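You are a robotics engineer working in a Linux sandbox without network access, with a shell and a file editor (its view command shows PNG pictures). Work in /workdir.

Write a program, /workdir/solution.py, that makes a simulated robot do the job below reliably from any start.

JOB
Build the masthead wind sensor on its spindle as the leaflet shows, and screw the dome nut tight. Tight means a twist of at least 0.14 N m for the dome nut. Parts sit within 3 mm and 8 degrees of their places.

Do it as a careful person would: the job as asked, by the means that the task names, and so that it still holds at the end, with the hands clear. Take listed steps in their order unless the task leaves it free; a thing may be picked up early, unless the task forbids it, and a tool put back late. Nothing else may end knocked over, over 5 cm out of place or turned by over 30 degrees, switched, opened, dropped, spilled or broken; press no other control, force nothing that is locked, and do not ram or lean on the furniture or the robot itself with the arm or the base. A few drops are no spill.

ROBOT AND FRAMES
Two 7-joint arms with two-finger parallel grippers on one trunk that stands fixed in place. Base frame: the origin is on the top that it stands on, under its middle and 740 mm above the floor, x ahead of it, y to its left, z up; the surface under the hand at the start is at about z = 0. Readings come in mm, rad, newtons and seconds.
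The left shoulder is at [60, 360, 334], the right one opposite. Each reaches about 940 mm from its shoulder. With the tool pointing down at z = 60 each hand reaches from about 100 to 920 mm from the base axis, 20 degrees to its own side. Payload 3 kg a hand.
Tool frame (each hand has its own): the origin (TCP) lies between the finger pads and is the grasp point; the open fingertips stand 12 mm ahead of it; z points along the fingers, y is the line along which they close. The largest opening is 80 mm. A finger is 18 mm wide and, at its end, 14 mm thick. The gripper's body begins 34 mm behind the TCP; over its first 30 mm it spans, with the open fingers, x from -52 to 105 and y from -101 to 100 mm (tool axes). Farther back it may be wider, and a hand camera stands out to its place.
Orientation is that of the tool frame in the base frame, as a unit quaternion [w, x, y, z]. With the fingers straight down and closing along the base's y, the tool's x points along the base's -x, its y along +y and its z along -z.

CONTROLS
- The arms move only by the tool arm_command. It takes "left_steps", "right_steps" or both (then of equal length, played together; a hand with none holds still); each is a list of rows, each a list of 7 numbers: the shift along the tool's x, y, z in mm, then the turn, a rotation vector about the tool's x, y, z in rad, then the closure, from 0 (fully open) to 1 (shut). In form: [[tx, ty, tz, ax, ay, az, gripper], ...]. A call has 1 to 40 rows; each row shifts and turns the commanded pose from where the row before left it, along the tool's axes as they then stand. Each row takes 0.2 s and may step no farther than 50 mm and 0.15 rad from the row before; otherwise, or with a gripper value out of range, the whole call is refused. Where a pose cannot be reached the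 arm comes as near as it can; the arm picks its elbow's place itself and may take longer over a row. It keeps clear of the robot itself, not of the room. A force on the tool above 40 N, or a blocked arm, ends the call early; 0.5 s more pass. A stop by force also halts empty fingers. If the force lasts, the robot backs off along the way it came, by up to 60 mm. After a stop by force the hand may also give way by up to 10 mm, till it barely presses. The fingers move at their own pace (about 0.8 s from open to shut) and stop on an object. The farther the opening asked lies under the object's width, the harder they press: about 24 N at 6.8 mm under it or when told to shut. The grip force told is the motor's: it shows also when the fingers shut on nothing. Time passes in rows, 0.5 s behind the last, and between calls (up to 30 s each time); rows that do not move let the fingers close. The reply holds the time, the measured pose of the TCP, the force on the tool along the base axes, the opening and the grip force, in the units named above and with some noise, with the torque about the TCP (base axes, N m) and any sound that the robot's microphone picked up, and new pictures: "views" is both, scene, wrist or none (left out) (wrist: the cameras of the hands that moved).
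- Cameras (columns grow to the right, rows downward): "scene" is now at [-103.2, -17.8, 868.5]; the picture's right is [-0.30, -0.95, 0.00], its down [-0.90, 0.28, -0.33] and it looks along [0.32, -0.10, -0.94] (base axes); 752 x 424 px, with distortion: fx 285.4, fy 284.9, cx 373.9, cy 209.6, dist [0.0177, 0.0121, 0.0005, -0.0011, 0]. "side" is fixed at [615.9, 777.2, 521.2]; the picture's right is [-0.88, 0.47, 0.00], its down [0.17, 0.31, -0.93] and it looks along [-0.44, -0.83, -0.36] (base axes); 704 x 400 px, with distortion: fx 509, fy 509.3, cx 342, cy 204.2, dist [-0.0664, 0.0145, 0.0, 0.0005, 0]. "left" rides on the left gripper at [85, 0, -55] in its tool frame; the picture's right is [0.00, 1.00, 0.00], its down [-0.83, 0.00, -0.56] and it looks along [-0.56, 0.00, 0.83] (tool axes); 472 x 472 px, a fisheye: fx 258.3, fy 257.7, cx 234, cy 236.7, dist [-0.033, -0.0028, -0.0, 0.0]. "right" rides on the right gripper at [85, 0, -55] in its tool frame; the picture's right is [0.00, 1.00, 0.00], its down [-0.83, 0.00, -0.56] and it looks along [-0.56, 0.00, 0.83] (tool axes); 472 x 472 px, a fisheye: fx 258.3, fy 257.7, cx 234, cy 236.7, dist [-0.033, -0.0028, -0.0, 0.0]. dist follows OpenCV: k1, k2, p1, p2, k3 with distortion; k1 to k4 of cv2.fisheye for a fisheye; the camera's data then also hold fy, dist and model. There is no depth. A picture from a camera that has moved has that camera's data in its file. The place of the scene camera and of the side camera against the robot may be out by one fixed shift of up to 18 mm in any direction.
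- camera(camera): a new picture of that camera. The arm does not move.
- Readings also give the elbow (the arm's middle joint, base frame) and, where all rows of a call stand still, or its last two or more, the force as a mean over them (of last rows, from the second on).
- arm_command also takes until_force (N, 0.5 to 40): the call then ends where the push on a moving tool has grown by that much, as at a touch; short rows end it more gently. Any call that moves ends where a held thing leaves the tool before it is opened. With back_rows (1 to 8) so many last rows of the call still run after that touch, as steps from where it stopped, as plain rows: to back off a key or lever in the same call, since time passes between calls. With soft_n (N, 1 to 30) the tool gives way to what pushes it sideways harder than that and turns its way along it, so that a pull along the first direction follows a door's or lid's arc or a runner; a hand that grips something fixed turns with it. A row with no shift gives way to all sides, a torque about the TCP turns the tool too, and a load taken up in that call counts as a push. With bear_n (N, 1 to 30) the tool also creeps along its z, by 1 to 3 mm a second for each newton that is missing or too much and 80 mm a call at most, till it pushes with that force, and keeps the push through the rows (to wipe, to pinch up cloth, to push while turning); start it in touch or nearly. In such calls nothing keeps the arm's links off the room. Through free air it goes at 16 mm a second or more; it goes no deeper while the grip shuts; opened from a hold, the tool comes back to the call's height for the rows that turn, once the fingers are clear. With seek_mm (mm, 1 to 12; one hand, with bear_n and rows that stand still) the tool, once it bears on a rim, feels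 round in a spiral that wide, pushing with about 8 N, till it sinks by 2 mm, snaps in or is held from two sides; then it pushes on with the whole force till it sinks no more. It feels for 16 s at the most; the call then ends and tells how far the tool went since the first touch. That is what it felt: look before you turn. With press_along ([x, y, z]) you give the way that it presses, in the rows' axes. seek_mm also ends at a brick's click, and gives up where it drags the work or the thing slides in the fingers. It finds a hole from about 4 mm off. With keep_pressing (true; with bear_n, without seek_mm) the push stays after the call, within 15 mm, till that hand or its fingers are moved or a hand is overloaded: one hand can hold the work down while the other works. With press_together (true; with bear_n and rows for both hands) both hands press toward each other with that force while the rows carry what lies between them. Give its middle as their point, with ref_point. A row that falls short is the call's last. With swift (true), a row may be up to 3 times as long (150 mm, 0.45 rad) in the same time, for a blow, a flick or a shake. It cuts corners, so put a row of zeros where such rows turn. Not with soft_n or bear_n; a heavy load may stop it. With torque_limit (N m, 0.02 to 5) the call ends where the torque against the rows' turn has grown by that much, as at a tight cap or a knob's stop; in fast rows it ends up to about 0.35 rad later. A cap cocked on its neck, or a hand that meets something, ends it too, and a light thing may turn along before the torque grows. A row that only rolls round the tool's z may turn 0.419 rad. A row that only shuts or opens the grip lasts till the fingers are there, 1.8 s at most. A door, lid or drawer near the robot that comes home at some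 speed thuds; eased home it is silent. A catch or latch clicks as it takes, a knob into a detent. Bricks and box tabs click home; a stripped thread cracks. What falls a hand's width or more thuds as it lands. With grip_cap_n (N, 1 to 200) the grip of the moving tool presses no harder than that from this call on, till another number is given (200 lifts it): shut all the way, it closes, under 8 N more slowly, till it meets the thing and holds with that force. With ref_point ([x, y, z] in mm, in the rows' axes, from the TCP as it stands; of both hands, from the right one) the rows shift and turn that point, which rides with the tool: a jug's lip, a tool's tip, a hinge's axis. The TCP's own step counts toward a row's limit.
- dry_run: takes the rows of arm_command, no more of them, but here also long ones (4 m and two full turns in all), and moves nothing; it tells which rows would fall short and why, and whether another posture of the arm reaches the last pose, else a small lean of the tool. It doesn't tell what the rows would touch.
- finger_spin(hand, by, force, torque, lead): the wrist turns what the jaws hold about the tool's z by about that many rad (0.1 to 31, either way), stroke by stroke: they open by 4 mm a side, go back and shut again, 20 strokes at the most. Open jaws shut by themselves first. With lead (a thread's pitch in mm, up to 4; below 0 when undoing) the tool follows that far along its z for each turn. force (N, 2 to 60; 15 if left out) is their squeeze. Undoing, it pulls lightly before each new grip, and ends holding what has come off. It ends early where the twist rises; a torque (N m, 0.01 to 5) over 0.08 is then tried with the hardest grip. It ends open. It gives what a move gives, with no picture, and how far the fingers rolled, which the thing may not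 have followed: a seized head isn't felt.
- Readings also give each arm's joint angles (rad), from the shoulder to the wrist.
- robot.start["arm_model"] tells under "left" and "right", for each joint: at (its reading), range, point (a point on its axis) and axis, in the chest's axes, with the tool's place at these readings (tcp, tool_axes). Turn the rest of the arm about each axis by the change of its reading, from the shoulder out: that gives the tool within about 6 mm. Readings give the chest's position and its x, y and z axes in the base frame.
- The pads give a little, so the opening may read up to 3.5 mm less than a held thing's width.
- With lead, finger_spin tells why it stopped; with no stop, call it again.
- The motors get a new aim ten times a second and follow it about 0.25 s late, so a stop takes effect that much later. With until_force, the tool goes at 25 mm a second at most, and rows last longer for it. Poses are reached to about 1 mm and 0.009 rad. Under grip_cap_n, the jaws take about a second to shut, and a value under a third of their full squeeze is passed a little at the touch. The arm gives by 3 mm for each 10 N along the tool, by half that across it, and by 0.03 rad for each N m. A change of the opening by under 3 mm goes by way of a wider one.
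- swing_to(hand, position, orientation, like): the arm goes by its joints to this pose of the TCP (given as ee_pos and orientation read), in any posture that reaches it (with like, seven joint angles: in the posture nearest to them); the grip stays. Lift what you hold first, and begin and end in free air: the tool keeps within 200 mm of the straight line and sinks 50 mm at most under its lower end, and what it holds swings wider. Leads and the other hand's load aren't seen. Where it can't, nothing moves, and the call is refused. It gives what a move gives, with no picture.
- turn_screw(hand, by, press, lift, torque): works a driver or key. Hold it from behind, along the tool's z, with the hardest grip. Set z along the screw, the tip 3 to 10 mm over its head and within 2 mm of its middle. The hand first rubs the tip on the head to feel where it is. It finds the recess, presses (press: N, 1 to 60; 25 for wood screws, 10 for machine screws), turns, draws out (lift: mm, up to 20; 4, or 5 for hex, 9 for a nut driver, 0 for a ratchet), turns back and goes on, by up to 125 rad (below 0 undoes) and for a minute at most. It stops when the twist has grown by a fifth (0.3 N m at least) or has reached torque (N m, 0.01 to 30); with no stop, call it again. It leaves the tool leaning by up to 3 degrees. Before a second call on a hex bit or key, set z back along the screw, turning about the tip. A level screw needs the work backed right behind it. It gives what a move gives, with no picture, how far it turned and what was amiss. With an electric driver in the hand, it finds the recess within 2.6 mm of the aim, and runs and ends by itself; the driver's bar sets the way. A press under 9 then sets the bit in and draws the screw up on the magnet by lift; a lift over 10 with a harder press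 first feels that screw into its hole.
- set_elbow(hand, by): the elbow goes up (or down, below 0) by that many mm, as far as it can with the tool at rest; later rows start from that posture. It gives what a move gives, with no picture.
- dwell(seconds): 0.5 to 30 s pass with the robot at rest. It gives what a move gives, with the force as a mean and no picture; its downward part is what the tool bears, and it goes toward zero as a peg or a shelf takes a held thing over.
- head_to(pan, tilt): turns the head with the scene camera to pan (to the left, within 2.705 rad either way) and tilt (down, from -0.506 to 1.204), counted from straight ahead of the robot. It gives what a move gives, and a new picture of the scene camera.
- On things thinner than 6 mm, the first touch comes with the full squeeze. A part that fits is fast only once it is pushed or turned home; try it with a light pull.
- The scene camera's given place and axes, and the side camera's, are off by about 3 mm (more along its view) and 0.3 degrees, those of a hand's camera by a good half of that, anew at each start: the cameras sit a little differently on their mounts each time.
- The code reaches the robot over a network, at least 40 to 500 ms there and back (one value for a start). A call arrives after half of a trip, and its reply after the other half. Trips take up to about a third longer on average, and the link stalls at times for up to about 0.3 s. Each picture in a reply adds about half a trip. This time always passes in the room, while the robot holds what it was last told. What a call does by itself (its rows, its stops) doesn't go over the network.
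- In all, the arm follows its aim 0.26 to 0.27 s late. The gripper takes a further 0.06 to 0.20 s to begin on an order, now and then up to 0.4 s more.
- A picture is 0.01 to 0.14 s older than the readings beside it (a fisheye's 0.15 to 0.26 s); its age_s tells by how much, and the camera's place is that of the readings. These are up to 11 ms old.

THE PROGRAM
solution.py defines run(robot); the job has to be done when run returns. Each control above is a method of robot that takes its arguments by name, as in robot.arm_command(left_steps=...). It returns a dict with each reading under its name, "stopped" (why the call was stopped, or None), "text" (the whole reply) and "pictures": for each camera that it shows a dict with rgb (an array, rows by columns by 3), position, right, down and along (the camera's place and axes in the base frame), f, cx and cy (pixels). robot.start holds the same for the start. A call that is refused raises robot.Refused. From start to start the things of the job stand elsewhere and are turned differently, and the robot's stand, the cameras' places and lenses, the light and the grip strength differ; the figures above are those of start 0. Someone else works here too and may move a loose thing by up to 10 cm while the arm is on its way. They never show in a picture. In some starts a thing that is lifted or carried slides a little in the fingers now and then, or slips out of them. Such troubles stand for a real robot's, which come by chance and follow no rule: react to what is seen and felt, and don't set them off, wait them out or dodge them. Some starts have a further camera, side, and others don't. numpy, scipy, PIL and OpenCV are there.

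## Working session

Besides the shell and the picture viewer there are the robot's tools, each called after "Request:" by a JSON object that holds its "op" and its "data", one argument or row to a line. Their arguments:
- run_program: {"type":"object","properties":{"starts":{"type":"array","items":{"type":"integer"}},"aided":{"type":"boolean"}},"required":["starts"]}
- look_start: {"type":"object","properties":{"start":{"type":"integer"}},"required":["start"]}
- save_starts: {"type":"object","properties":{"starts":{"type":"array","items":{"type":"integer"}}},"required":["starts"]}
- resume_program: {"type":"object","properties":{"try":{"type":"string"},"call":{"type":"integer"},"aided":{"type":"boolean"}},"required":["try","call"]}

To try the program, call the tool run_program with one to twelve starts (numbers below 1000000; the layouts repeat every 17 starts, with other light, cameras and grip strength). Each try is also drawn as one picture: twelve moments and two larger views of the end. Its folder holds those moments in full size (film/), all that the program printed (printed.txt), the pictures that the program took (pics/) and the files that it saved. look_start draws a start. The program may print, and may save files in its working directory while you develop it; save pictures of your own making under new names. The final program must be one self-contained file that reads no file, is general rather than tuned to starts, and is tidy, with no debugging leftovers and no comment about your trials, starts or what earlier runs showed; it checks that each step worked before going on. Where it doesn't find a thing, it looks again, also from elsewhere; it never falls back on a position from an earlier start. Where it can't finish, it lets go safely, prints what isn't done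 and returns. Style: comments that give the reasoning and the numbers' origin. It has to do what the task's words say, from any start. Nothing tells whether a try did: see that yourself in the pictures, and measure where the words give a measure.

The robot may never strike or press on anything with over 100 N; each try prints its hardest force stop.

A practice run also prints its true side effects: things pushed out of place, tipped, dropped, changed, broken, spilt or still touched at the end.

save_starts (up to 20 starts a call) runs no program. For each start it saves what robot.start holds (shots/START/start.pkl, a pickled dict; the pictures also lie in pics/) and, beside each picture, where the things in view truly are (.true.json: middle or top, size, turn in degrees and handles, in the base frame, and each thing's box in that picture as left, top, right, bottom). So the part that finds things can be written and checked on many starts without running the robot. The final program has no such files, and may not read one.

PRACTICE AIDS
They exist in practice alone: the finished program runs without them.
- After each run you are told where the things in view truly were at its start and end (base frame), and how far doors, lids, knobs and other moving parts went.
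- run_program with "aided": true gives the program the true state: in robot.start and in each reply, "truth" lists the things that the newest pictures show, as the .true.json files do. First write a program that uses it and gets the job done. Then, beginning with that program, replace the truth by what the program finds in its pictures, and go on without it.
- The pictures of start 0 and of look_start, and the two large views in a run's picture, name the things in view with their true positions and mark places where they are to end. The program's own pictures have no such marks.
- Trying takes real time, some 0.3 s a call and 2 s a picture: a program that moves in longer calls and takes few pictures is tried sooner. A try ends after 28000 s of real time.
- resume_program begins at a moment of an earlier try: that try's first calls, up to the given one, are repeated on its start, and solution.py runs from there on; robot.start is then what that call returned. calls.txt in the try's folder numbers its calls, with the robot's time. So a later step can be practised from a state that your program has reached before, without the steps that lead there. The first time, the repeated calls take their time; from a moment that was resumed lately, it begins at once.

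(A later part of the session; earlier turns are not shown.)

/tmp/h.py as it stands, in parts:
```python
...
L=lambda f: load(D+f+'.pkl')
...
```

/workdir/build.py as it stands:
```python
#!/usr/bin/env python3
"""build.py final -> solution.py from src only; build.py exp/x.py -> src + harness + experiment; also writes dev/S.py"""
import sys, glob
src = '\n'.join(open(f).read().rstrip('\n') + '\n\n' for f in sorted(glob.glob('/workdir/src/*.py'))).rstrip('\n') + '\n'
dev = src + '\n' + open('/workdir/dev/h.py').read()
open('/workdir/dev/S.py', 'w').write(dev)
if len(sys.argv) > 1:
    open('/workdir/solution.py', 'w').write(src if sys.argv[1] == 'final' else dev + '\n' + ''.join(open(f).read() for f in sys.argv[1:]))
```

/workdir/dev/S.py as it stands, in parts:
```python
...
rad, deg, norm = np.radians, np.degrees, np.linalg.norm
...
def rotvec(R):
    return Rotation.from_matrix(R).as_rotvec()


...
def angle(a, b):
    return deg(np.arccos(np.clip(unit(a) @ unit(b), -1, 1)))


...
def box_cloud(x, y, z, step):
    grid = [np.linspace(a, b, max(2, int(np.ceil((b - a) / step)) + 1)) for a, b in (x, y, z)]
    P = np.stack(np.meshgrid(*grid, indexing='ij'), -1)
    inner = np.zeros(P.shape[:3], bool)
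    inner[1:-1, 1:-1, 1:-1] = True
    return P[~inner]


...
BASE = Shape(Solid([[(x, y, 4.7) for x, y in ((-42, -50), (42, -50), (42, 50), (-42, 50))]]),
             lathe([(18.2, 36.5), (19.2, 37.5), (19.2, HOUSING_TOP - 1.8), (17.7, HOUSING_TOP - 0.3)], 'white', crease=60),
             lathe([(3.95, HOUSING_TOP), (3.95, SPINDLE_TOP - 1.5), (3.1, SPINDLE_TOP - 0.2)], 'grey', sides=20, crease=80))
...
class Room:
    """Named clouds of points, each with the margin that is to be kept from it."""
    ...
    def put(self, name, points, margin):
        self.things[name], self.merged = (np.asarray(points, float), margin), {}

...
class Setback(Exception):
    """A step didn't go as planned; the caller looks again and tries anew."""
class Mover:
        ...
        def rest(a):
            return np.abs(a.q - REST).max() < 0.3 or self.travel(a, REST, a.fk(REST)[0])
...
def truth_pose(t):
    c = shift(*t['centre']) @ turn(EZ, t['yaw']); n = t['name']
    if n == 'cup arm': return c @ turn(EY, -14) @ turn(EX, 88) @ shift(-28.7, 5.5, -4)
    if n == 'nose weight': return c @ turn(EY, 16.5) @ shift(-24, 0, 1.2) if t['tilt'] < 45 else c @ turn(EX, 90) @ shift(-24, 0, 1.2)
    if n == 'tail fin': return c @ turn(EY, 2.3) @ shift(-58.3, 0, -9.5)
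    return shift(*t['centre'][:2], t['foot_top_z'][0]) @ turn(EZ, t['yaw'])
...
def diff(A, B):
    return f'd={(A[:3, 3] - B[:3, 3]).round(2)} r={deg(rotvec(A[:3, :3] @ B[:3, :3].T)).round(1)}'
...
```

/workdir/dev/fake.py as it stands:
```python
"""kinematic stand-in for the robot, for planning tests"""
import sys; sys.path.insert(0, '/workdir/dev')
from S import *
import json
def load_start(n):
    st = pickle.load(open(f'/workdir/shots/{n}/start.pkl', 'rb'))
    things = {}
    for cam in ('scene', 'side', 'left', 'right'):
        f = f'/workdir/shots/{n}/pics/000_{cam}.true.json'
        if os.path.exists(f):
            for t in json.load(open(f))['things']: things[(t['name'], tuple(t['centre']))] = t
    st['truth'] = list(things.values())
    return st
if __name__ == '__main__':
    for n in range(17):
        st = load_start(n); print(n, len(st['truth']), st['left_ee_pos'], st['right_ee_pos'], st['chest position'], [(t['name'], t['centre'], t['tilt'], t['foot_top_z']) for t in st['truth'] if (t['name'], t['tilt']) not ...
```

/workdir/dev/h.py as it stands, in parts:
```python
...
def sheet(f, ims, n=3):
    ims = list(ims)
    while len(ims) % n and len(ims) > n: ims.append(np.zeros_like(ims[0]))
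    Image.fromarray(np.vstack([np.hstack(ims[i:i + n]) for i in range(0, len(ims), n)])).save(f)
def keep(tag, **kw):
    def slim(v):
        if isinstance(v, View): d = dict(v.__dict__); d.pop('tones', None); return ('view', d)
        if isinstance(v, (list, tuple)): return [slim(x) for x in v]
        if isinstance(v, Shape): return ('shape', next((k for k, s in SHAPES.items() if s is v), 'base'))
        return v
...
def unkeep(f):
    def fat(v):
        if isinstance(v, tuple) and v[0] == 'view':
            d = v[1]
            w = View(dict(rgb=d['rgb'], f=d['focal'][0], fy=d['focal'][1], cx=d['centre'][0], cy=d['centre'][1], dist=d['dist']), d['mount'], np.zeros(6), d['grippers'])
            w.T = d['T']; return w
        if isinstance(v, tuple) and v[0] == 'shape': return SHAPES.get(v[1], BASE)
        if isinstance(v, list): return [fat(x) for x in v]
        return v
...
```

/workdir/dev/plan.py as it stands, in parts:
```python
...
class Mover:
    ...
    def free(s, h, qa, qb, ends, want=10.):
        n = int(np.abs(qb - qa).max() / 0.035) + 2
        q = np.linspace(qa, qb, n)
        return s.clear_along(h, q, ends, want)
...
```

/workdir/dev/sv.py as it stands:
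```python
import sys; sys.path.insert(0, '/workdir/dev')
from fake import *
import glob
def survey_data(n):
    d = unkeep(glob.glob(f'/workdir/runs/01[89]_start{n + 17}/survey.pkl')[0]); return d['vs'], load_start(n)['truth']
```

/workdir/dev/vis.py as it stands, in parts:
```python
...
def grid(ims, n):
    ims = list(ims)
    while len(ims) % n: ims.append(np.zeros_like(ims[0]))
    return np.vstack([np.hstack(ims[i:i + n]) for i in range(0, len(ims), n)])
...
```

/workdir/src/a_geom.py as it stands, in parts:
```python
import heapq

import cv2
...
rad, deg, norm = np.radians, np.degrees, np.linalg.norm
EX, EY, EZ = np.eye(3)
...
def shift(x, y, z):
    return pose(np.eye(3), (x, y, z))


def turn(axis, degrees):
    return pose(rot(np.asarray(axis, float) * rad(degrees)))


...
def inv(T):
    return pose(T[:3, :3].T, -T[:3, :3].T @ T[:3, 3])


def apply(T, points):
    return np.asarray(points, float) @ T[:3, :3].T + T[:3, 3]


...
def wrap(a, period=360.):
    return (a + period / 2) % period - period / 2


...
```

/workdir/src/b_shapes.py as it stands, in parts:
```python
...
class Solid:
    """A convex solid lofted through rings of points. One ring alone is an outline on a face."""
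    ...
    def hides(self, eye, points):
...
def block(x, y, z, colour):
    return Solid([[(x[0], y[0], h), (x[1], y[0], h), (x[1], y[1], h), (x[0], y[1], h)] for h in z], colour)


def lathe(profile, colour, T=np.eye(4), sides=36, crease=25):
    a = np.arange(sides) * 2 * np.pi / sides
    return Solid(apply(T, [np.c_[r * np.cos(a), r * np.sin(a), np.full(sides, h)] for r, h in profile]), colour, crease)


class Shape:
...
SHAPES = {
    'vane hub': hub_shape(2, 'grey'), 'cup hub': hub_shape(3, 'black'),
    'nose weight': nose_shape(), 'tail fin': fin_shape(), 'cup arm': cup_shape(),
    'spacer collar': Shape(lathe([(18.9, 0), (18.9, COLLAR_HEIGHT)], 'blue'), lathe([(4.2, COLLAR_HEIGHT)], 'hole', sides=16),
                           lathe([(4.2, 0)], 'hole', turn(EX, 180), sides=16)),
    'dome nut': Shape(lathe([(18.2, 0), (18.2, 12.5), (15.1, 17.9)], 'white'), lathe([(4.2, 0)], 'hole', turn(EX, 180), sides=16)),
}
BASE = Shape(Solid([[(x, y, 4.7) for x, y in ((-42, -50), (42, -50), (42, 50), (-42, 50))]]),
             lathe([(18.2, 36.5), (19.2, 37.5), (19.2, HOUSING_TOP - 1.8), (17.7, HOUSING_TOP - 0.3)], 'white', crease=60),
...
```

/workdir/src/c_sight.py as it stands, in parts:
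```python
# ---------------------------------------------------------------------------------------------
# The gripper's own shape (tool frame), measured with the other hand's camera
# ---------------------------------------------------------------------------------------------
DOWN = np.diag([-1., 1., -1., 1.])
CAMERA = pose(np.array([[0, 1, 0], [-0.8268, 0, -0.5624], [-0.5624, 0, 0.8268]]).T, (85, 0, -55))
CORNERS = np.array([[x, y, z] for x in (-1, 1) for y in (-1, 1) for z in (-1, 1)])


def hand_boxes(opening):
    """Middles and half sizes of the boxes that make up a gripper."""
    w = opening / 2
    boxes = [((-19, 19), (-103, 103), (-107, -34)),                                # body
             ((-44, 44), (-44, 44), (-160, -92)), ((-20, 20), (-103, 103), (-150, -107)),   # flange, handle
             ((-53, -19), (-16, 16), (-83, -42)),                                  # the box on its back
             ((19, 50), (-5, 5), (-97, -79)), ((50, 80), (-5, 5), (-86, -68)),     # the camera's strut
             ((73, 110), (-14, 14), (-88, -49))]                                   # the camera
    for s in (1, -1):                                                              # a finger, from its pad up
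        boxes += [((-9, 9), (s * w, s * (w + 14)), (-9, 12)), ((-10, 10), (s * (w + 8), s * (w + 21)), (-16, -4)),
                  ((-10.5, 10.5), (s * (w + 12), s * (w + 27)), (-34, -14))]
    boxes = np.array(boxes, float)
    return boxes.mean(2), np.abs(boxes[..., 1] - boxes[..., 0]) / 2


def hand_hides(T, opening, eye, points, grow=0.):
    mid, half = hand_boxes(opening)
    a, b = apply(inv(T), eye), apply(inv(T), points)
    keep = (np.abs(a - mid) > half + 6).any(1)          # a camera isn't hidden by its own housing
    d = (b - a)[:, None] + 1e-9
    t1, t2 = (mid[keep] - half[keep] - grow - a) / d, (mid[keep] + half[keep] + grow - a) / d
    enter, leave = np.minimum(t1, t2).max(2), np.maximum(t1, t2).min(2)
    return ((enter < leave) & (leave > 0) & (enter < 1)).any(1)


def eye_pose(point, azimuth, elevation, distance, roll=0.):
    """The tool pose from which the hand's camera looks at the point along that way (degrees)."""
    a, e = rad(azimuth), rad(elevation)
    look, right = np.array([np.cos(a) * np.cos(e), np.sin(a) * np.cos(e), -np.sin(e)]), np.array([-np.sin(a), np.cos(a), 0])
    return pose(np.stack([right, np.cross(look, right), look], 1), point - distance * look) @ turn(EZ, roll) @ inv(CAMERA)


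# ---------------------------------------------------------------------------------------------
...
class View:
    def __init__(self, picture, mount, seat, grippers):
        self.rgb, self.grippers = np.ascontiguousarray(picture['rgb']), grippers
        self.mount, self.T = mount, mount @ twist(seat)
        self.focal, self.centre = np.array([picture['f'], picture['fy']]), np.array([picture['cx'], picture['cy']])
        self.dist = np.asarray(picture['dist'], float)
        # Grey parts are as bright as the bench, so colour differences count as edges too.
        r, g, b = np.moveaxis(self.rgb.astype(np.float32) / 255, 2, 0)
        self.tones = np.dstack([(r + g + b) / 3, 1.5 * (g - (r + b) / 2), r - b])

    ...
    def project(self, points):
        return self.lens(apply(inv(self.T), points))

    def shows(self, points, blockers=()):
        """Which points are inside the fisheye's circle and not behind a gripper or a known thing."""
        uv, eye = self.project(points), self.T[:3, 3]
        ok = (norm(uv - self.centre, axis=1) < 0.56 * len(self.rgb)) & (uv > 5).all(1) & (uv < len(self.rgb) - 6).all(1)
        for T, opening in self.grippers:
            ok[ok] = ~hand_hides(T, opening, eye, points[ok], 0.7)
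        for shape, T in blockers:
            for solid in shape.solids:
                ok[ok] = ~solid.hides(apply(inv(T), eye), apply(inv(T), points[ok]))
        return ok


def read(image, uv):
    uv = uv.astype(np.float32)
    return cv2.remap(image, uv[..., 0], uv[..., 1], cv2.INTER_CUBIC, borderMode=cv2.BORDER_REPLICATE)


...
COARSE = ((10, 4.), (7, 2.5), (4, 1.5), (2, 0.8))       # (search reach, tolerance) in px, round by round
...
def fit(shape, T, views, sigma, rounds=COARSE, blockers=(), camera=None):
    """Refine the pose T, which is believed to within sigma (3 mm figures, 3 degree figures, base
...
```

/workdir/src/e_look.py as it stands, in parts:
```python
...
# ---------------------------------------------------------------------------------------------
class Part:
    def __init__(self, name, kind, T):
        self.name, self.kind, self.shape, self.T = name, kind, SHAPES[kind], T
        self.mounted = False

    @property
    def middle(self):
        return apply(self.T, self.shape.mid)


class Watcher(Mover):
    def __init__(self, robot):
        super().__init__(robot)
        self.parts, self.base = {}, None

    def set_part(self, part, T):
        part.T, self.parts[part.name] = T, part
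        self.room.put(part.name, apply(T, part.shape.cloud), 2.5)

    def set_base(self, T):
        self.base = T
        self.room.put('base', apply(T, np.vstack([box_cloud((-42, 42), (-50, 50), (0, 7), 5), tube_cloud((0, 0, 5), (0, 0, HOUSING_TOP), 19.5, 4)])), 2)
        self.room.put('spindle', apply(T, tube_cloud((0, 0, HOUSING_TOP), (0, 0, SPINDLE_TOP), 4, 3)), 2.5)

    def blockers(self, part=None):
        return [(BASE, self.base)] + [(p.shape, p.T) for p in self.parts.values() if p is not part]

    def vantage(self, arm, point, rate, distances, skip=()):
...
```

View /workdir/v/a.png

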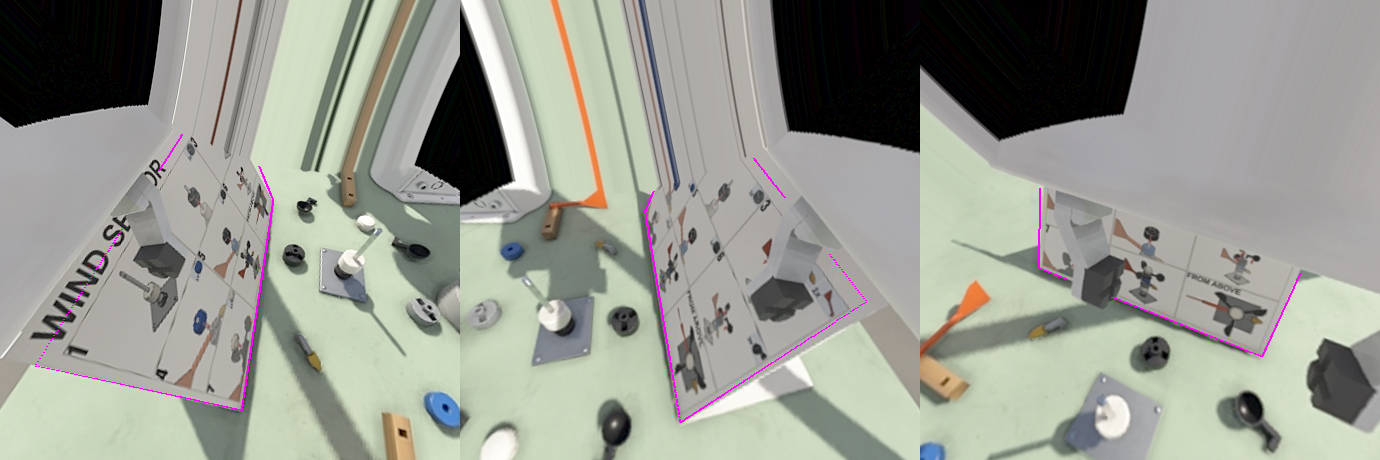

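```bash
cd /workdir && python3 - <<'EOF'
import re
s=open('src/b_shapes.py').read()
s=s.replace("""    'dome nut': Shape(lathe([(18.2, 0), (18.2, 12.5), (15.1, 17.9)], 'white'), lathe([(4.2, 0)], 'hole', turn(EX, 180), sides=16)),
}""","""    'dome nut': Shape(lathe([(18.2, 0), (18.2, 12.5), (15.1, 17.9)], 'white'), lathe([(4.2, 0)], 'hole', turn(EX, 180), sides=16)),
}
ROUND = ('vane hub', 'spacer collar', 'cup hub', 'dome nut')""")
s=s.rstrip('\n')+'''
# The two wooden racks, and the leaflet: a 420 mm wide sheet that leans back by 30 degrees on its prop.
RACKS = [Shape(block((-11, 11), (-half, half), (0, 22), 'wood')) for half in (50, 80)]
LEAFLET = Shape(Solid([[(0, y, 0), (193, y, 0), (152, y, 263)] for y in (-210, 210)], 'paper'))


def lying(shape, R):
    """The pose in which a shape, turned by R, rests on the bench with its middle over the origin."""
    return shift(*-apply(R, shape.mid)[:2], -apply(R, shape.corners)[:, 2].min()) @ R


# The ways in which each part comes to rest, the usual one first. The fin's is in its rack.
RESTS = {kind: [lying(SHAPES[kind], R) for R in turns] for kind, turns in {
    'vane hub': (turn(EX, 0), turn(EX, 180), turn(EX, 147), turn(EX, 90)),
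    'cup hub': (turn(EX, 0), turn(EX, 180), turn(EX, 147), turn(EX, 90)),
    'spacer collar': (turn(EX, 0), turn(EX, 90)),
    'dome nut': (turn(EX, 0), turn(EX, 180), turn(EX, 90)),
    'cup arm': (turn(EY, -14) @ turn(EX, 88), turn(EY, -7) @ turn(EX, -90)),
    'nose weight': (turn(EY, 16.5), turn(EY, -6) @ turn(EX, 90), turn(EY, -6) @ turn(EX, -90)),
    'tail fin': (turn(EY, 2.3), turn(EX, 90), turn(EX, -90))}.items()}
RESTS['tail fin'][0][2, 3] = 26.7
'''
open('src/b_shapes.py','w').write(s)

s=open('src/c_sight.py').read()
s=s.replace("""    def __init__(self, picture, mount, seat, grippers):
        self.rgb, self.grippers = np.ascontiguousarray(picture['rgb']), grippers
""","""    def __init__(self, picture, mount, seat, grippers, links=()):
        self.rgb, self.grippers, self.links = np.ascontiguousarray(picture['rgb']), grippers, links
""")
s=s.replace("""        \"\"\"Which points are inside the fisheye's circle and not behind a gripper or a known thing.\"\"\"""","""        \"\"\"Which points are inside the fisheye's circle and not behind an arm or a known thing.\"\"\"""")
s=s.replace("""        for shape, T in blockers:
            for solid in shape.solids:
                ok[ok] = ~solid.hides(apply(inv(T), eye), apply(inv(T), points[ok]))
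        return ok
""","""        sight = points - eye
        for middle, radius in self.links:       # the balls round the links are a little too large
            along = np.clip(sight @ (middle - eye) / (sight * sight).sum(1), 0, 1)
            ok &= norm(eye + along[:, None] * sight - middle, axis=1) > 0.85 * radius
        for shape, T in blockers:
            for solid in shape.solids:
                ok[ok] = ~solid.hides(apply(inv(T), eye), apply(inv(T), points[ok]))
        return ok

    @functools.cached_property
    def colours(self):
        \"\"\"How far each pixel has each of the kit's colours (0 to 1). Log ratios against the green bench
        close by cancel shade and colour cast. The bounds lie between the values measured on the things.\"\"\"
        def ramp(x, zero, one):
            return np.clip((x - zero) / (one - zero), 0, 1)

        def blur(image):
            small = cv2.resize(image, None, fx=0.25, fy=0.25, interpolation=cv2.INTER_AREA)
            return cv2.resize(sum(w * cv2.GaussianBlur(small, (0, 0), s) for s, w in ((1.5, 1), (5, 0.1), (15, 0.01))), image.shape[::-1])
        r, g, b = np.moveaxis(np.log(cv2.GaussianBlur(self.rgb.astype(np.float32), (0, 0), 0.7) + 8), 2, 0)
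        green, warm, light = g - (r + b) / 2, r - b, (r + g + b) / 3
        likely = (green > 0.07) & (green < 0.35) & (np.abs(warm) < 0.4) & (light > 3.6)
        usual = np.median(np.c_[green[likely], warm[likely]], 0) if likely.sum() > 2000 else (0.14, 0.)
        green = green / np.float32(usual[0])
        bench = np.exp(-((green - 1) / 0.3) ** 2) * (np.abs(warm - usual[1]) < 0.3) * (light > 3.5) + np.float32(1e-6)
        warm, light = [x - blur(x * bench) / blur(bench) for x in (warm, light)]
        plain = ramp(green, 0.7, 0.45) * ramp(warm, 0.35, 0.2) * ramp(warm, -0.8, -0.55)
        return {'bench': ramp(green, 0.45, 0.75) * ramp(green, 1.8, 1.5) * ramp(np.abs(warm), 0.35, 0.2) * ramp(light, -1.2, -0.9),
                'plain': plain, 'black': ramp(light, -0.5, -0.9) * ramp(green, 1.1, 0.7) * ramp(np.abs(warm), 0.7, 0.5),
                'grey': plain * ramp(light, -0.9, -0.5) * np.maximum(ramp(light, 0.5, 0.25), ramp(warm, -0.01, -0.06)),
                'white': plain * ramp(light, 0.1, 0.4) * ramp(warm, -0.12, -0.05), 'blue': ramp(warm, -0.55, -0.9),
                'yellow': ramp(warm, 0.25, 0.6) * ramp(green, 1., 1.6), 'orange': ramp(warm, 0.3, 0.7) * ramp(green, 0.3, -0.2),
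                'wood': ramp(warm, 0.25, 0.45) * ramp(green, -0.3, 0.1) * ramp(green, 1.6, 1.2)}
""")
s=s.rstrip('\n')+'''


# ---------------------------------------------------------------------------------------------
# Finding things: the pictures' colours are laid out on a plan of the bench, and a thing's
# outline from above is tried at every place and turn
# ---------------------------------------------------------------------------------------------
class BenchPlan:
    CELL = 2.

    def __init__(self, views, low, high, blockers=()):
        self.views, self.low, self.blockers, self.layers = views, np.asarray(low, float), blockers, {}
        self.grid = np.dstack(np.meshgrid(*[np.arange(a, b, self.CELL) for a, b in zip(low, high)]))
        self.free = np.ones(self.grid.shape[:2], np.float32)        # not taken up by a known thing

    def layer(self, colour, height):
        """The colour's share at that height. Near and steep views count most: they smear least."""
        height = 8 * round(height / 8)
        if height not in self.layers:
            P = np.dstack([self.grid, np.full(self.free.shape, height)])
            coarse, self.layers[height] = P[2::4, 2::4], []
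            for view in self.views:
                d = view.T[:3, 3] - coarse
                weight = view.shows(coarse.reshape(-1, 3), self.blockers).reshape(d.shape[:2]) * (300 * d[..., 2] / (d * d).sum(2)) ** 4
                self.layers[height].append((view, view.project(P), cv2.resize(weight.astype(np.float32), self.free.shape[::-1])))
        parts = [(read(view.colours[colour], uv), weight) for view, uv, weight in self.layers[height]]
        return self.free * sum(c * w for c, w in parts) / (sum(w for _, w in parts) + 1e-4)

    def outline(self, solids, T, size, origin):
        mask = np.zeros(size, np.uint8)
        for solid in solids:
            corners = (apply(T, solid.corners)[:, :2] - origin) / self.CELL
            cv2.fillConvexPoly(mask, cv2.convexHull(np.round(16 * corners).astype(np.int32)), 1, shift=4)
        return mask

    def take_out(self, shape, T):
        self.free *= 1 - self.outline(shape.solids, T, self.free.shape, self.low)

    def peaks(self, patches, rest, turns, count, rim=4):
        """The best (score, pose) of a thing that rests so. Each of its patches (colour map, solids)
        scores by the colour's share within its outline, less the share in a rim round that."""
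        n = int(max(norm(apply(rest, s.corners)[:, :2], axis=1).max() for _, solids in patches for s in solids) / self.CELL) + rim + 2
        scores = np.zeros((len(turns), *self.free.shape), np.float32)
        for score, a in zip(scores, turns):
            for layer, solids in patches:
                mask = self.outline(solids, turn(EZ, a) @ rest, (2 * n + 1,) * 2, -n * self.CELL)
                wide, near = [cv2.dilate(mask, cv2.getStructuringElement(cv2.MORPH_ELLIPSE, (2 * r + 1,) * 2)) for r in (rim, 1)]
                kernel = mask / mask.sum() - (wide - near) / (wide - near).sum()
                score += cv2.filter2D(layer, -1, kernel, borderType=cv2.BORDER_CONSTANT) / len(patches)
        found = []
        for _ in range(count):
            k, row, column = np.unravel_index(scores.argmax(), scores.shape)
            found.append((scores[k, row, column], shift(*self.grid[row, column], 0) @ turn(EZ, turns[k]) @ rest))
            # The next one has to lie 14 mm or 40 degrees from this one.
            scores[np.abs(wrap(np.asarray(turns) - turns[k])) < 40, max(0, row - 7):row + 8, max(0, column - 7):column + 8] = -1
        return found

    def candidates(self, shape, rest, turns, count):
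        solids = {}
        for solid in shape.solids:
            if not solid.flat:
                solids.setdefault(solid.colour, []).append(solid)
        height = apply(rest, shape.mid)[2]
        return self.peaks([(self.layer(colour, height), own) for colour, own in solids.items()], rest, turns, count)
'''
open('src/c_sight.py','w').write(s)
s=open('src/a_geom.py').read()
s=s.replace("import heapq\n","import functools\nimport heapq\n")
open('src/a_geom.py','w').write(s)
s=open('dev/h.py').read()
s=s.replace("d.pop('tones', None);","d.pop('tones', None); d.pop('colours', None);").replace("np.zeros(6), d['grippers'])","np.zeros(6), d['grippers'], d.get('links', ()))")
open('dev/h.py','w').write(s)
EOF
python3 build.py && cat > dev/t1.py <<'EOF'
from sv import *
pal=dict(bench=(40,110,40),black=(0,0,0),grey=(130,130,150),white=(255,255,255),blue=(0,0,255),yellow=(255,255,0),orange=(255,60,0),wood=(170,110,60))
ims=[]
for n in map(int,sys.argv[1:]):
    vs,truth=survey_data(n); t0=time.time()
    bp=BenchPlan(vs,(40,-560),(640,560))
    im=np.zeros(bp.free.shape+(3,)); tot=0
    for c,col in pal.items():
        l=bp.layer(c,10); im+=l[...,None]*col; tot=tot+l
    im=(im+np.clip(1-tot,0,1)[...,None]*(255,0,255))/np.maximum(tot,1)[...,None]
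    ims.append(np.clip(im,0,255).astype(np.uint8).transpose(1,0,2)[::-1,::-1]); print(time.time()-t0)
sheet('/workdir/v/a.png',ims,3)
EOF
cd dev && python3 t1.py 0 1 2 3 4 5 8 12 13 14 15 16
```

```text
0.7559354305267334
0.9565887451171875
0.8510043621063232
0.9508748054504395
0.8759806156158447
0.9992115497589111
0.9953610897064209
0.9956800937652588
0.9333202838897705
0.9711494445800781
0.9914853572845459
0.8557758331298828
```

View /workdir/v/a.png

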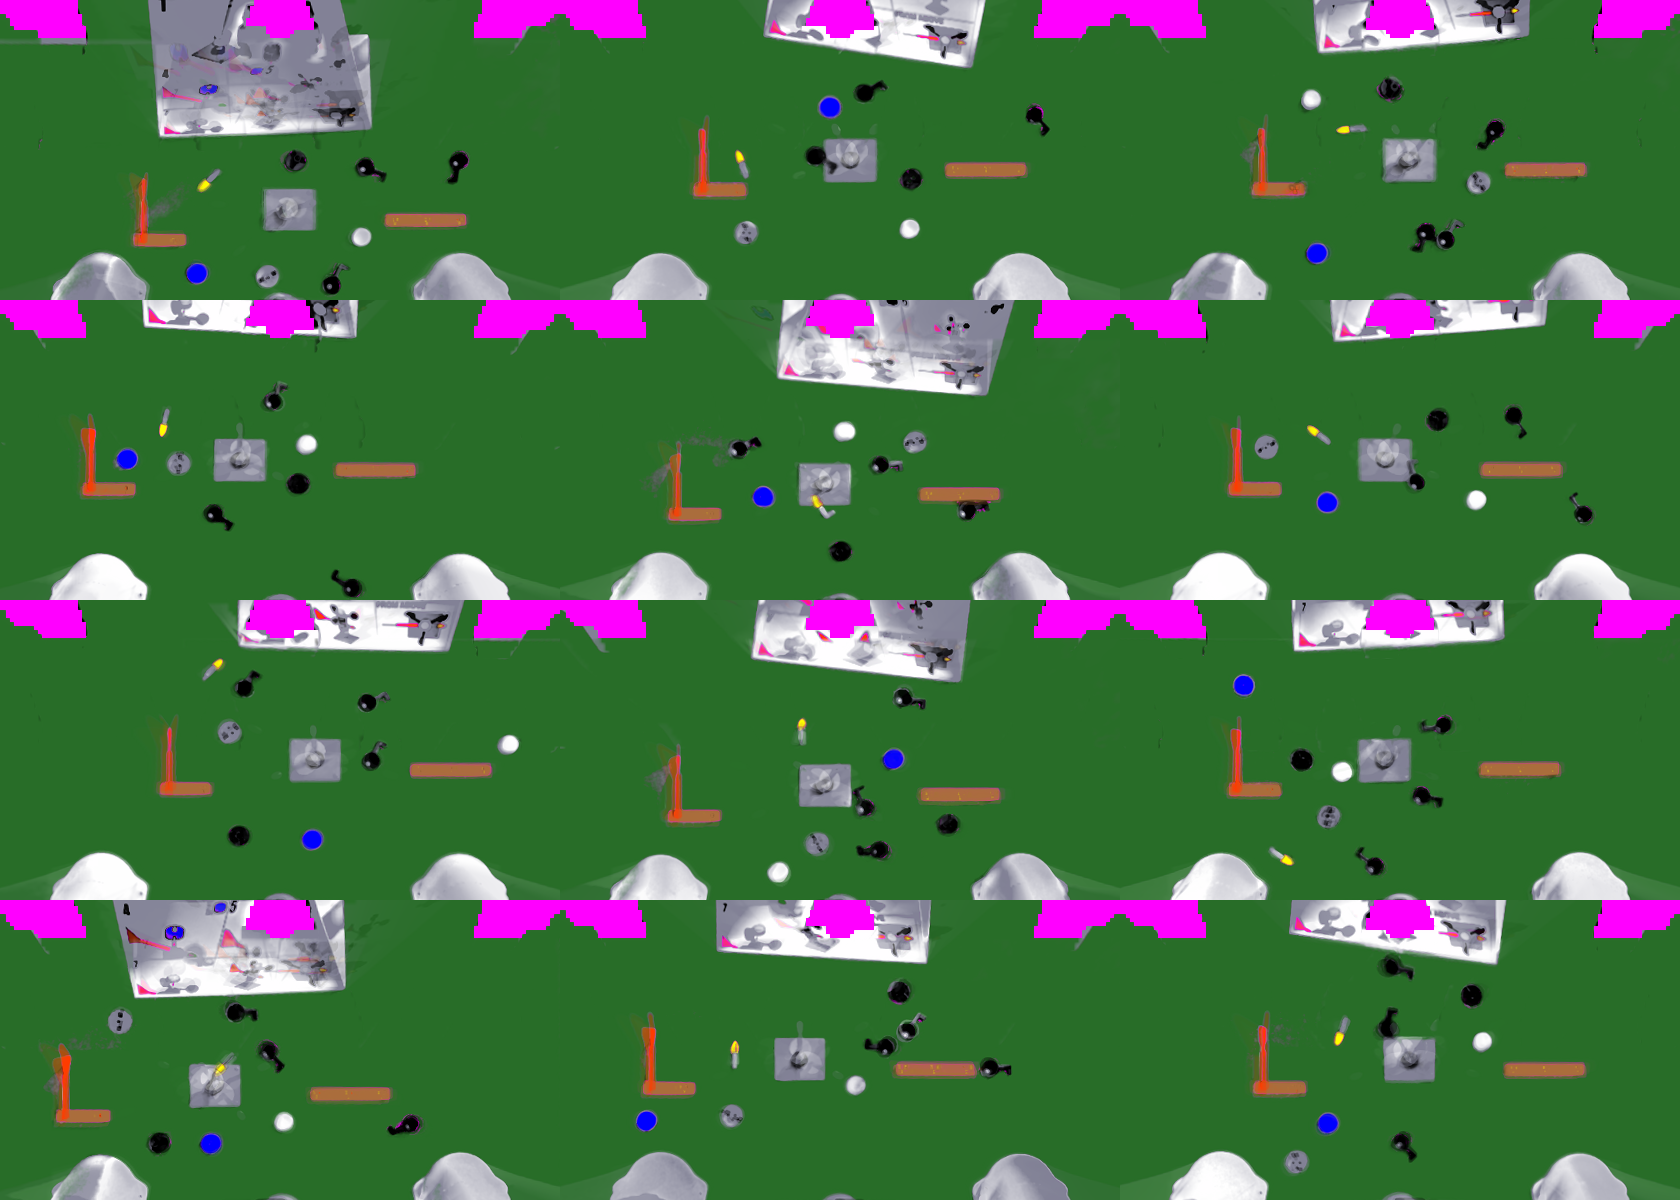

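```bash
cd /workdir && python3 - <<'EOF'
s=open('src/e_look.py').read()
s=s.replace('''class Part:
    def __init__(self, name, kind, T):
        self.name, self.kind, self.shape, self.T = name, kind, SHAPES[kind], T
        self.mounted = False
''','''BENCH = (30, -640), (720, 640)       # the corners of the stretch of bench that is searched


class Part:
    def __init__(self, name, kind, T=None):
        self.name, self.kind, self.shape, self.T = name, kind, SHAPES[kind], T
        self.mounted = False
''')
s=s.replace("self.parts, self.base = {}, None\n","self.parts, self.base, self.fixtures = {}, None, []\n")
s=s.replace('''        return [(BASE, self.base)] + [(p.shape, p.T) for p in self.parts.values() if p is not part]
''','''        return [(BASE, self.base)] + self.fixtures + [(p.shape, p.T) for p in self.parts.values() if p is not part and p.T is not None]

    def find_fixtures(self, views):
        """The leaflet, the base and the racks. Nothing is kept unless all of them are seen."""
        plan, flat, half_turn = BenchPlan(views, *BENCH), (6, 6, 0.01, 0.01, 0.01, 4), np.arange(-90, 90, 5)
        plan.take_out_robot()
        found = []
        # Of the leaflet only the foot is matched, which lies in the same place for every view.
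        for shape, colour, height, solid, turns in (
                (LEAFLET, 'plain', 0, block((0, 30), (-210, 210), (0, 1), None), np.arange(-45, 46, 3)),
                (BASE, 'plain', 5, BASE.solids[0], half_turn), *[(r, 'wood', 20, r.solids[0], half_turn) for r in RACKS[::-1]]):
            (share, T), = plan.peaks([(plan.layer(colour, height), [solid])], np.eye(4), turns, 1)
            T, score = fit(shape, T, views, flat, COARSE, found)
            print(colour, share, score)
            if share < 0.25 or score < 0.2:
                raise Setback('the leaflet, the base or a rack was not seen')
            found.append((shape, T))
            plan.take_out(shape, T)
        leaflet, (_, base), *racks = found
        self.fixtures = [leaflet] + racks
        self.set_base(base)
        self.room.put('racks', np.vstack([apply(T, box_cloud(*np.c_[s.corners.min(0), s.corners.max(0)], 5)) for s, T in racks]), 3)
        sheet = box_cloud((0, 1), (-210, 210), (0, 1), 10)[:, 1:2]
        self.room.put('leaflet', apply(leaflet[1], np.vstack([np.c_[x + 0 * sheet, sheet, z + 0 * sheet] for x, z in np.vstack([
            np.linspace((0, 0), (152, 263), 30), np.linspace((152, 263), (193, 0), 8)])])), 9)

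    def find_parts(self, views, parts, low=BENCH[0], high=BENCH[1]):
        """Place those of the parts that these views show between the corners; return the others."""
        known = [(BASE, self.base)] + self.fixtures + [(p.shape, p.T) for p in self.parts.values() if p not in parts and p.T is not None]
        plan, options = BenchPlan(views, low, high, known), []
        plan.take_out_robot()
        for shape, T in known[1:]:
            plan.take_out(shape, T)
        for kind in dict.fromkeys(p.kind for p in parts):
            shape, count = SHAPES[kind], 3 + 2 * sum(p.kind == kind for p in parts)
            guesses = [(share, T, 0.08 * (k > 0)) for k, rest in enumerate(RESTS[kind])
                       for share, T in plan.candidates(shape, rest, [0] if kind in ROUND and abs(rest[2, 2]) > 0.99 else np.arange(0, 360, 12), count)]
            for share, T, doubt in sorted(guesses, key=lambda g: g[2] - g[0])[:count + 2]:
                if share > 0.15:
                    near = sorted(views, key=lambda v: norm(v.T[:3, 3] - T[:3, 3]))[:4]
                    T, score = fit(shape, T, near, (4, 4, 2, 6, 6, 12), COARSE[1:], known)
                    options.append((share + score - doubt, kind, T, share, score))
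        missing = list(parts)
        for worth, kind, T, share, score in sorted(options, key=lambda o: -o[0]):
            part = next((p for p in missing if p.kind == kind), None)
            if part and worth > 0.7 and (kind == 'tail fin' or plan.is_free(part.shape, T)):
                self.set_part(part, T); part.dbg = (share, score)
                plan.take_out(part.shape, T)
                missing.remove(part)
        self.dbg = options
        return missing
''')
open('src/e_look.py','w').write(s)
s=open('src/c_sight.py').read()
s=s.replace('''        self.free *= 1 - self.outline(shape.solids, T, self.free.shape, self.low)
''','''        self.free *= 1 - self.outline(shape.solids, T, self.free.shape, self.low)

    def take_out_robot(self):
        for x, y, radius in ((0, 0, 58), (60, 360, 82), (60, -360, 82)):      # the camera stand and the arms' feet
            self.free *= norm(self.grid - (x, y), axis=2) > radius

    def is_free(self, shape, T):
        inside = self.outline(shape.solids, T, self.free.shape, self.low) > 0
        return inside.any() and self.free[inside].mean() > 0.7
''')
open('src/c_sight.py','w').write(s)
EOF
python3 build.py && cat > dev/t2.py <<'EOF'
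from sv import *
NAMES=[('vane hub',)*2,('nose weight',)*2,('tail fin',)*2,('spacer collar',)*2,('cup hub',)*2]+[(f'cup arm {k}','cup arm') for k in (1,2,3)]+[('dome nut',)*2]
for n in map(int,sys.argv[1:]):
    vs,truth=survey_data(n); t0=time.time()
    job = Watcher.__new__(Watcher); job.room = Room(); job.parts = {}; job.fixtures=[]
    job.find_fixtures(vs); t1=time.time()
    f=[t for t in truth if t['name']=='tail fin'][0]['centre']; L=[t for t in truth if t['name']=='leaflet'][0]; TL = shift(*L['centre'][:2], 0) @ turn(EZ, L['yaw'] + 90) @ shift(-96,0,0)
    print(n,'base',diff(job.base,shift(f[0]+2,f[1]-292,0)),'leaflet',diff(job.fixtures[0][1],TL))
    parts=[Part(*a) for a in NAMES]; miss=job.find_parts(vs,parts); print('   missing',[p.name for p in miss],round(t1-t0,1),round(time.time()-t1,1))
    for p in parts:
        if p.T is None: continue
        G=min((truth_pose(t) for t in truth if t['name']==p.kind),key=lambda G:norm(G[:3,3]-p.T[:3,3]))
        d=norm(apply(G,p.shape.mid)-p.middle); r=angle(G[:3,2],p.T[:3,2]) if p.kind in ROUND else deg(norm(rotvec(G[:3,:3].T@p.T[:3,:3])))
        if d>3.5 or r>10 or sum(p.dbg)<1.1: print(f'   {p.name}: d={d:.1f} r={r:.0f}',np.array(p.dbg))
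EOF
cd dev && (python3 t2.py 0 1 2 3 4 5 6 7 8 > /tmp/a.txt & python3 t2.py 9 10 11 12 13 14 15 16 > /tmp/b.txt; wait); cat /tmp/a.txt /tmp/b.txt | grep -v '^plain\|^wood'; cat /tmp/a.txt /tmp/b.txt | grep '^plain\|^wood' | awk '{k=NR%4; if(!(k in a)||$2<a[k])a[k]=$2; if(!(k in b)||$3<b[k])b[k]=$3} END{for(k in a)print k,a[k],b[k]}'
```

```text
0 base d=[-0.4  -1.16 -0.  ] r=[0.  0.  0.2] leaflet d=[ 323.24 -293.36   -0.  ] r=[ 0. -0. -2.]
   missing [] 5.1 14.5
   vane hub: d=3.7 r=5 [0.74 0.54]
   nose weight: d=5.6 r=4 [0.67 0.73]
   tail fin: d=4.4 r=1 [0.62 0.82]
   spacer collar: d=6.4 r=5 [0.9  0.82]
   cup hub: d=6.2 r=1 [0.62 0.73]
   cup arm 1: d=3.9 r=2 [0.76 0.68]
   cup arm 2: d=4.9 r=5 [0.69 0.7 ]
   cup arm 3: d=4.7 r=3 [0.65 0.7 ]
   dome nut: d=3.7 r=1 [0.74 0.64]
1 base d=[-1.28 -1.79 -0.  ] r=[-0.   0.   0.3] leaflet d=[ 0.63 -2.52  0.  ] r=[0.  0.  0.1]
   missing [] 4.8 14.1
   spacer collar: d=3.8 r=2 [0.93 0.85]
2 base d=[ 0.26  1.02 -0.  ] r=[ 0.   0.  -0.3] leaflet d=[1.35 1.32 0.  ] r=[ 0.   0.  -0.6]
   missing ['cup arm 3'] 4.7 14.1
   vane hub: d=4.0 r=1 [0.75 0.71]
   spacer collar: d=4.2 r=6 [0.89 0.78]
   cup hub: d=5.3 r=1 [0.6  0.65]
   cup arm 1: d=3.7 r=6 [0.74 0.66]
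   cup arm 2: d=2.8 r=12 [0.64 0.55]
3 base d=[-0.8  -1.31 -0.  ] r=[-0.   0.   0.2] leaflet d=[111.33  -8.98  -0.  ] r=[ 0. -0.  0.]
   missing ['cup arm 3'] 4.9 14.7
4 base d=[ 0.44 -1.08 -0.  ] r=[-0.   0.  -1.2] leaflet d=[205.48 -71.82   0.  ] r=[0.  0.  6.9]
   missing ['cup arm 3'] 5.2 15.9
   nose weight: d=2.6 r=178 [0.56 0.71]
5 base d=[-0.5  -0.69 -0.  ] r=[-0.  -0.  -0.4] leaflet d=[120.79  13.54  -0.  ] r=[ 0.  -0.  -9.5]
   missing ['cup arm 3'] 5.2 17.8
   vane hub: d=3.6 r=0 [0.88 0.57]
   spacer collar: d=4.2 r=2 [0.92 0.79]
   cup hub: d=4.0 r=3 [0.79 0.59]
   cup arm 2: d=5.0 r=4 [0.63 0.65]
   dome nut: d=4.5 r=1 [0.87 0.6 ]
6 base d=[-2.24 -1.89  0.  ] r=[-0.  0.  0.] leaflet d=[201.18   9.71  -0.  ] r=[ 0.  -0.   2.7]
   missing [] 7.2 19.5
   nose weight: d=4.0 r=4 [0.47 0.71]
   cup hub: d=3.8 r=0 [0.83 0.77]
   cup arm 3: d=399.6 r=177 [0.69 0.39]
7 base d=[ 0.81  1.5  -0.  ] r=[-0. -0. -0.] leaflet d=[163.2   64.03   0.  ] r=[0. 0. 5.]
   missing [] 6.7 19.9
   nose weight: d=4.5 r=4 [0.63 0.6 ]
   cup hub: d=4.9 r=1 [0.78 0.77]
   cup arm 2: d=3.6 r=3 [0.75 0.75]
   cup arm 3: d=3.8 r=3 [0.63 0.73]
   dome nut: d=3.6 r=1 [0.85 0.63]
8 base d=[ 0.08 -1.97 -0.  ] r=[-0.  -0.  -0.3] leaflet d=[ 0.73 -3.3   0.  ] r=[-0.   0.  -0.3]
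   missing ['cup arm 3'] 6.5 20.2
   cup arm 1: d=3.7 r=4 [0.67 0.66]
   dome nut: d=4.0 r=2 [0.77 0.71]
9 base d=[-0.25 -0.54 -0.  ] r=[-0.   0.   0.5] leaflet d=[120.22 -17.57   0.  ] r=[ 0.   0.  -9.5]
   missing [] 5.6 13.7
10 base d=[-0.37 -0.18  0.  ] r=[-0.  -0.   1.2] leaflet d=[ 2.18 -0.02  0.  ] r=[-0.   0.   0.3]
   missing [] 4.8 13.8
11 base d=[-0.97 -0.58 -0.  ] r=[ 0.  -0.  -0.2] leaflet d=[215.31  73.61  -0.  ] r=[ 0.  -0.   3.4]
   missing [] 4.6 14.1
   cup hub: d=5.6 r=178 [0.8  0.68]
   cup arm 3: d=3.6 r=10 [0.66 0.67]
12 base d=[-0.44 -2.14  0.  ] r=[-0.   0.   0.1] leaflet d=[194.08 -26.51  -0.  ] r=[-0.  -0.   6.8]
   missing ['cup arm 3'] 4.8 14.7
   vane hub: d=4.2 r=1 [0.8  0.53]
   nose weight: d=3.4 r=5 [0.42 0.63]
   dome nut: d=5.2 r=2 [0.82 0.57]
13 base d=[-1.56 -0.   -0.  ] r=[ 0.  -0.   0.6] leaflet d=[ 1.39 -2.16  0.  ] r=[-0.   0.  -0.1]
   missing ['cup arm 3'] 5.4 15.2
14 base d=[-2.51 -1.84  0.  ] r=[-0.   0.   0.9] leaflet d=[238.03  76.67  -0.  ] r=[-0. -0. -5.]
   missing [] 5.0 17.6
   nose weight: d=11.4 r=42 [0.4  0.49]
   spacer collar: d=3.6 r=3 [0.88 0.78]
   cup hub: d=6.8 r=179 [0.83 0.7 ]
15 base d=[ 0.95 -0.76  0.  ] r=[-0.  -0.  -0.6] leaflet d=[ 6.55  0.22 -0.  ] r=[-0.   0.  -0.4]
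   missing ['cup arm 3'] 7.3 20.4
16 base d=[-1.09  1.   -0.  ] r=[ 0.   0.  -0.6] leaflet d=[3.01 1.45 0.  ] r=[-0.   0.  -0.9]
   missing ['cup arm 3'] 6.4 20.4
   tail fin: d=4.1 r=1 [0.72 0.76]
0 0.73221743 0.5068679998973296
1 0.42560133 0.20171428482934647
2 0.79371184 0.5872926868108274
3 0.8280969 0.5082241744869783
```

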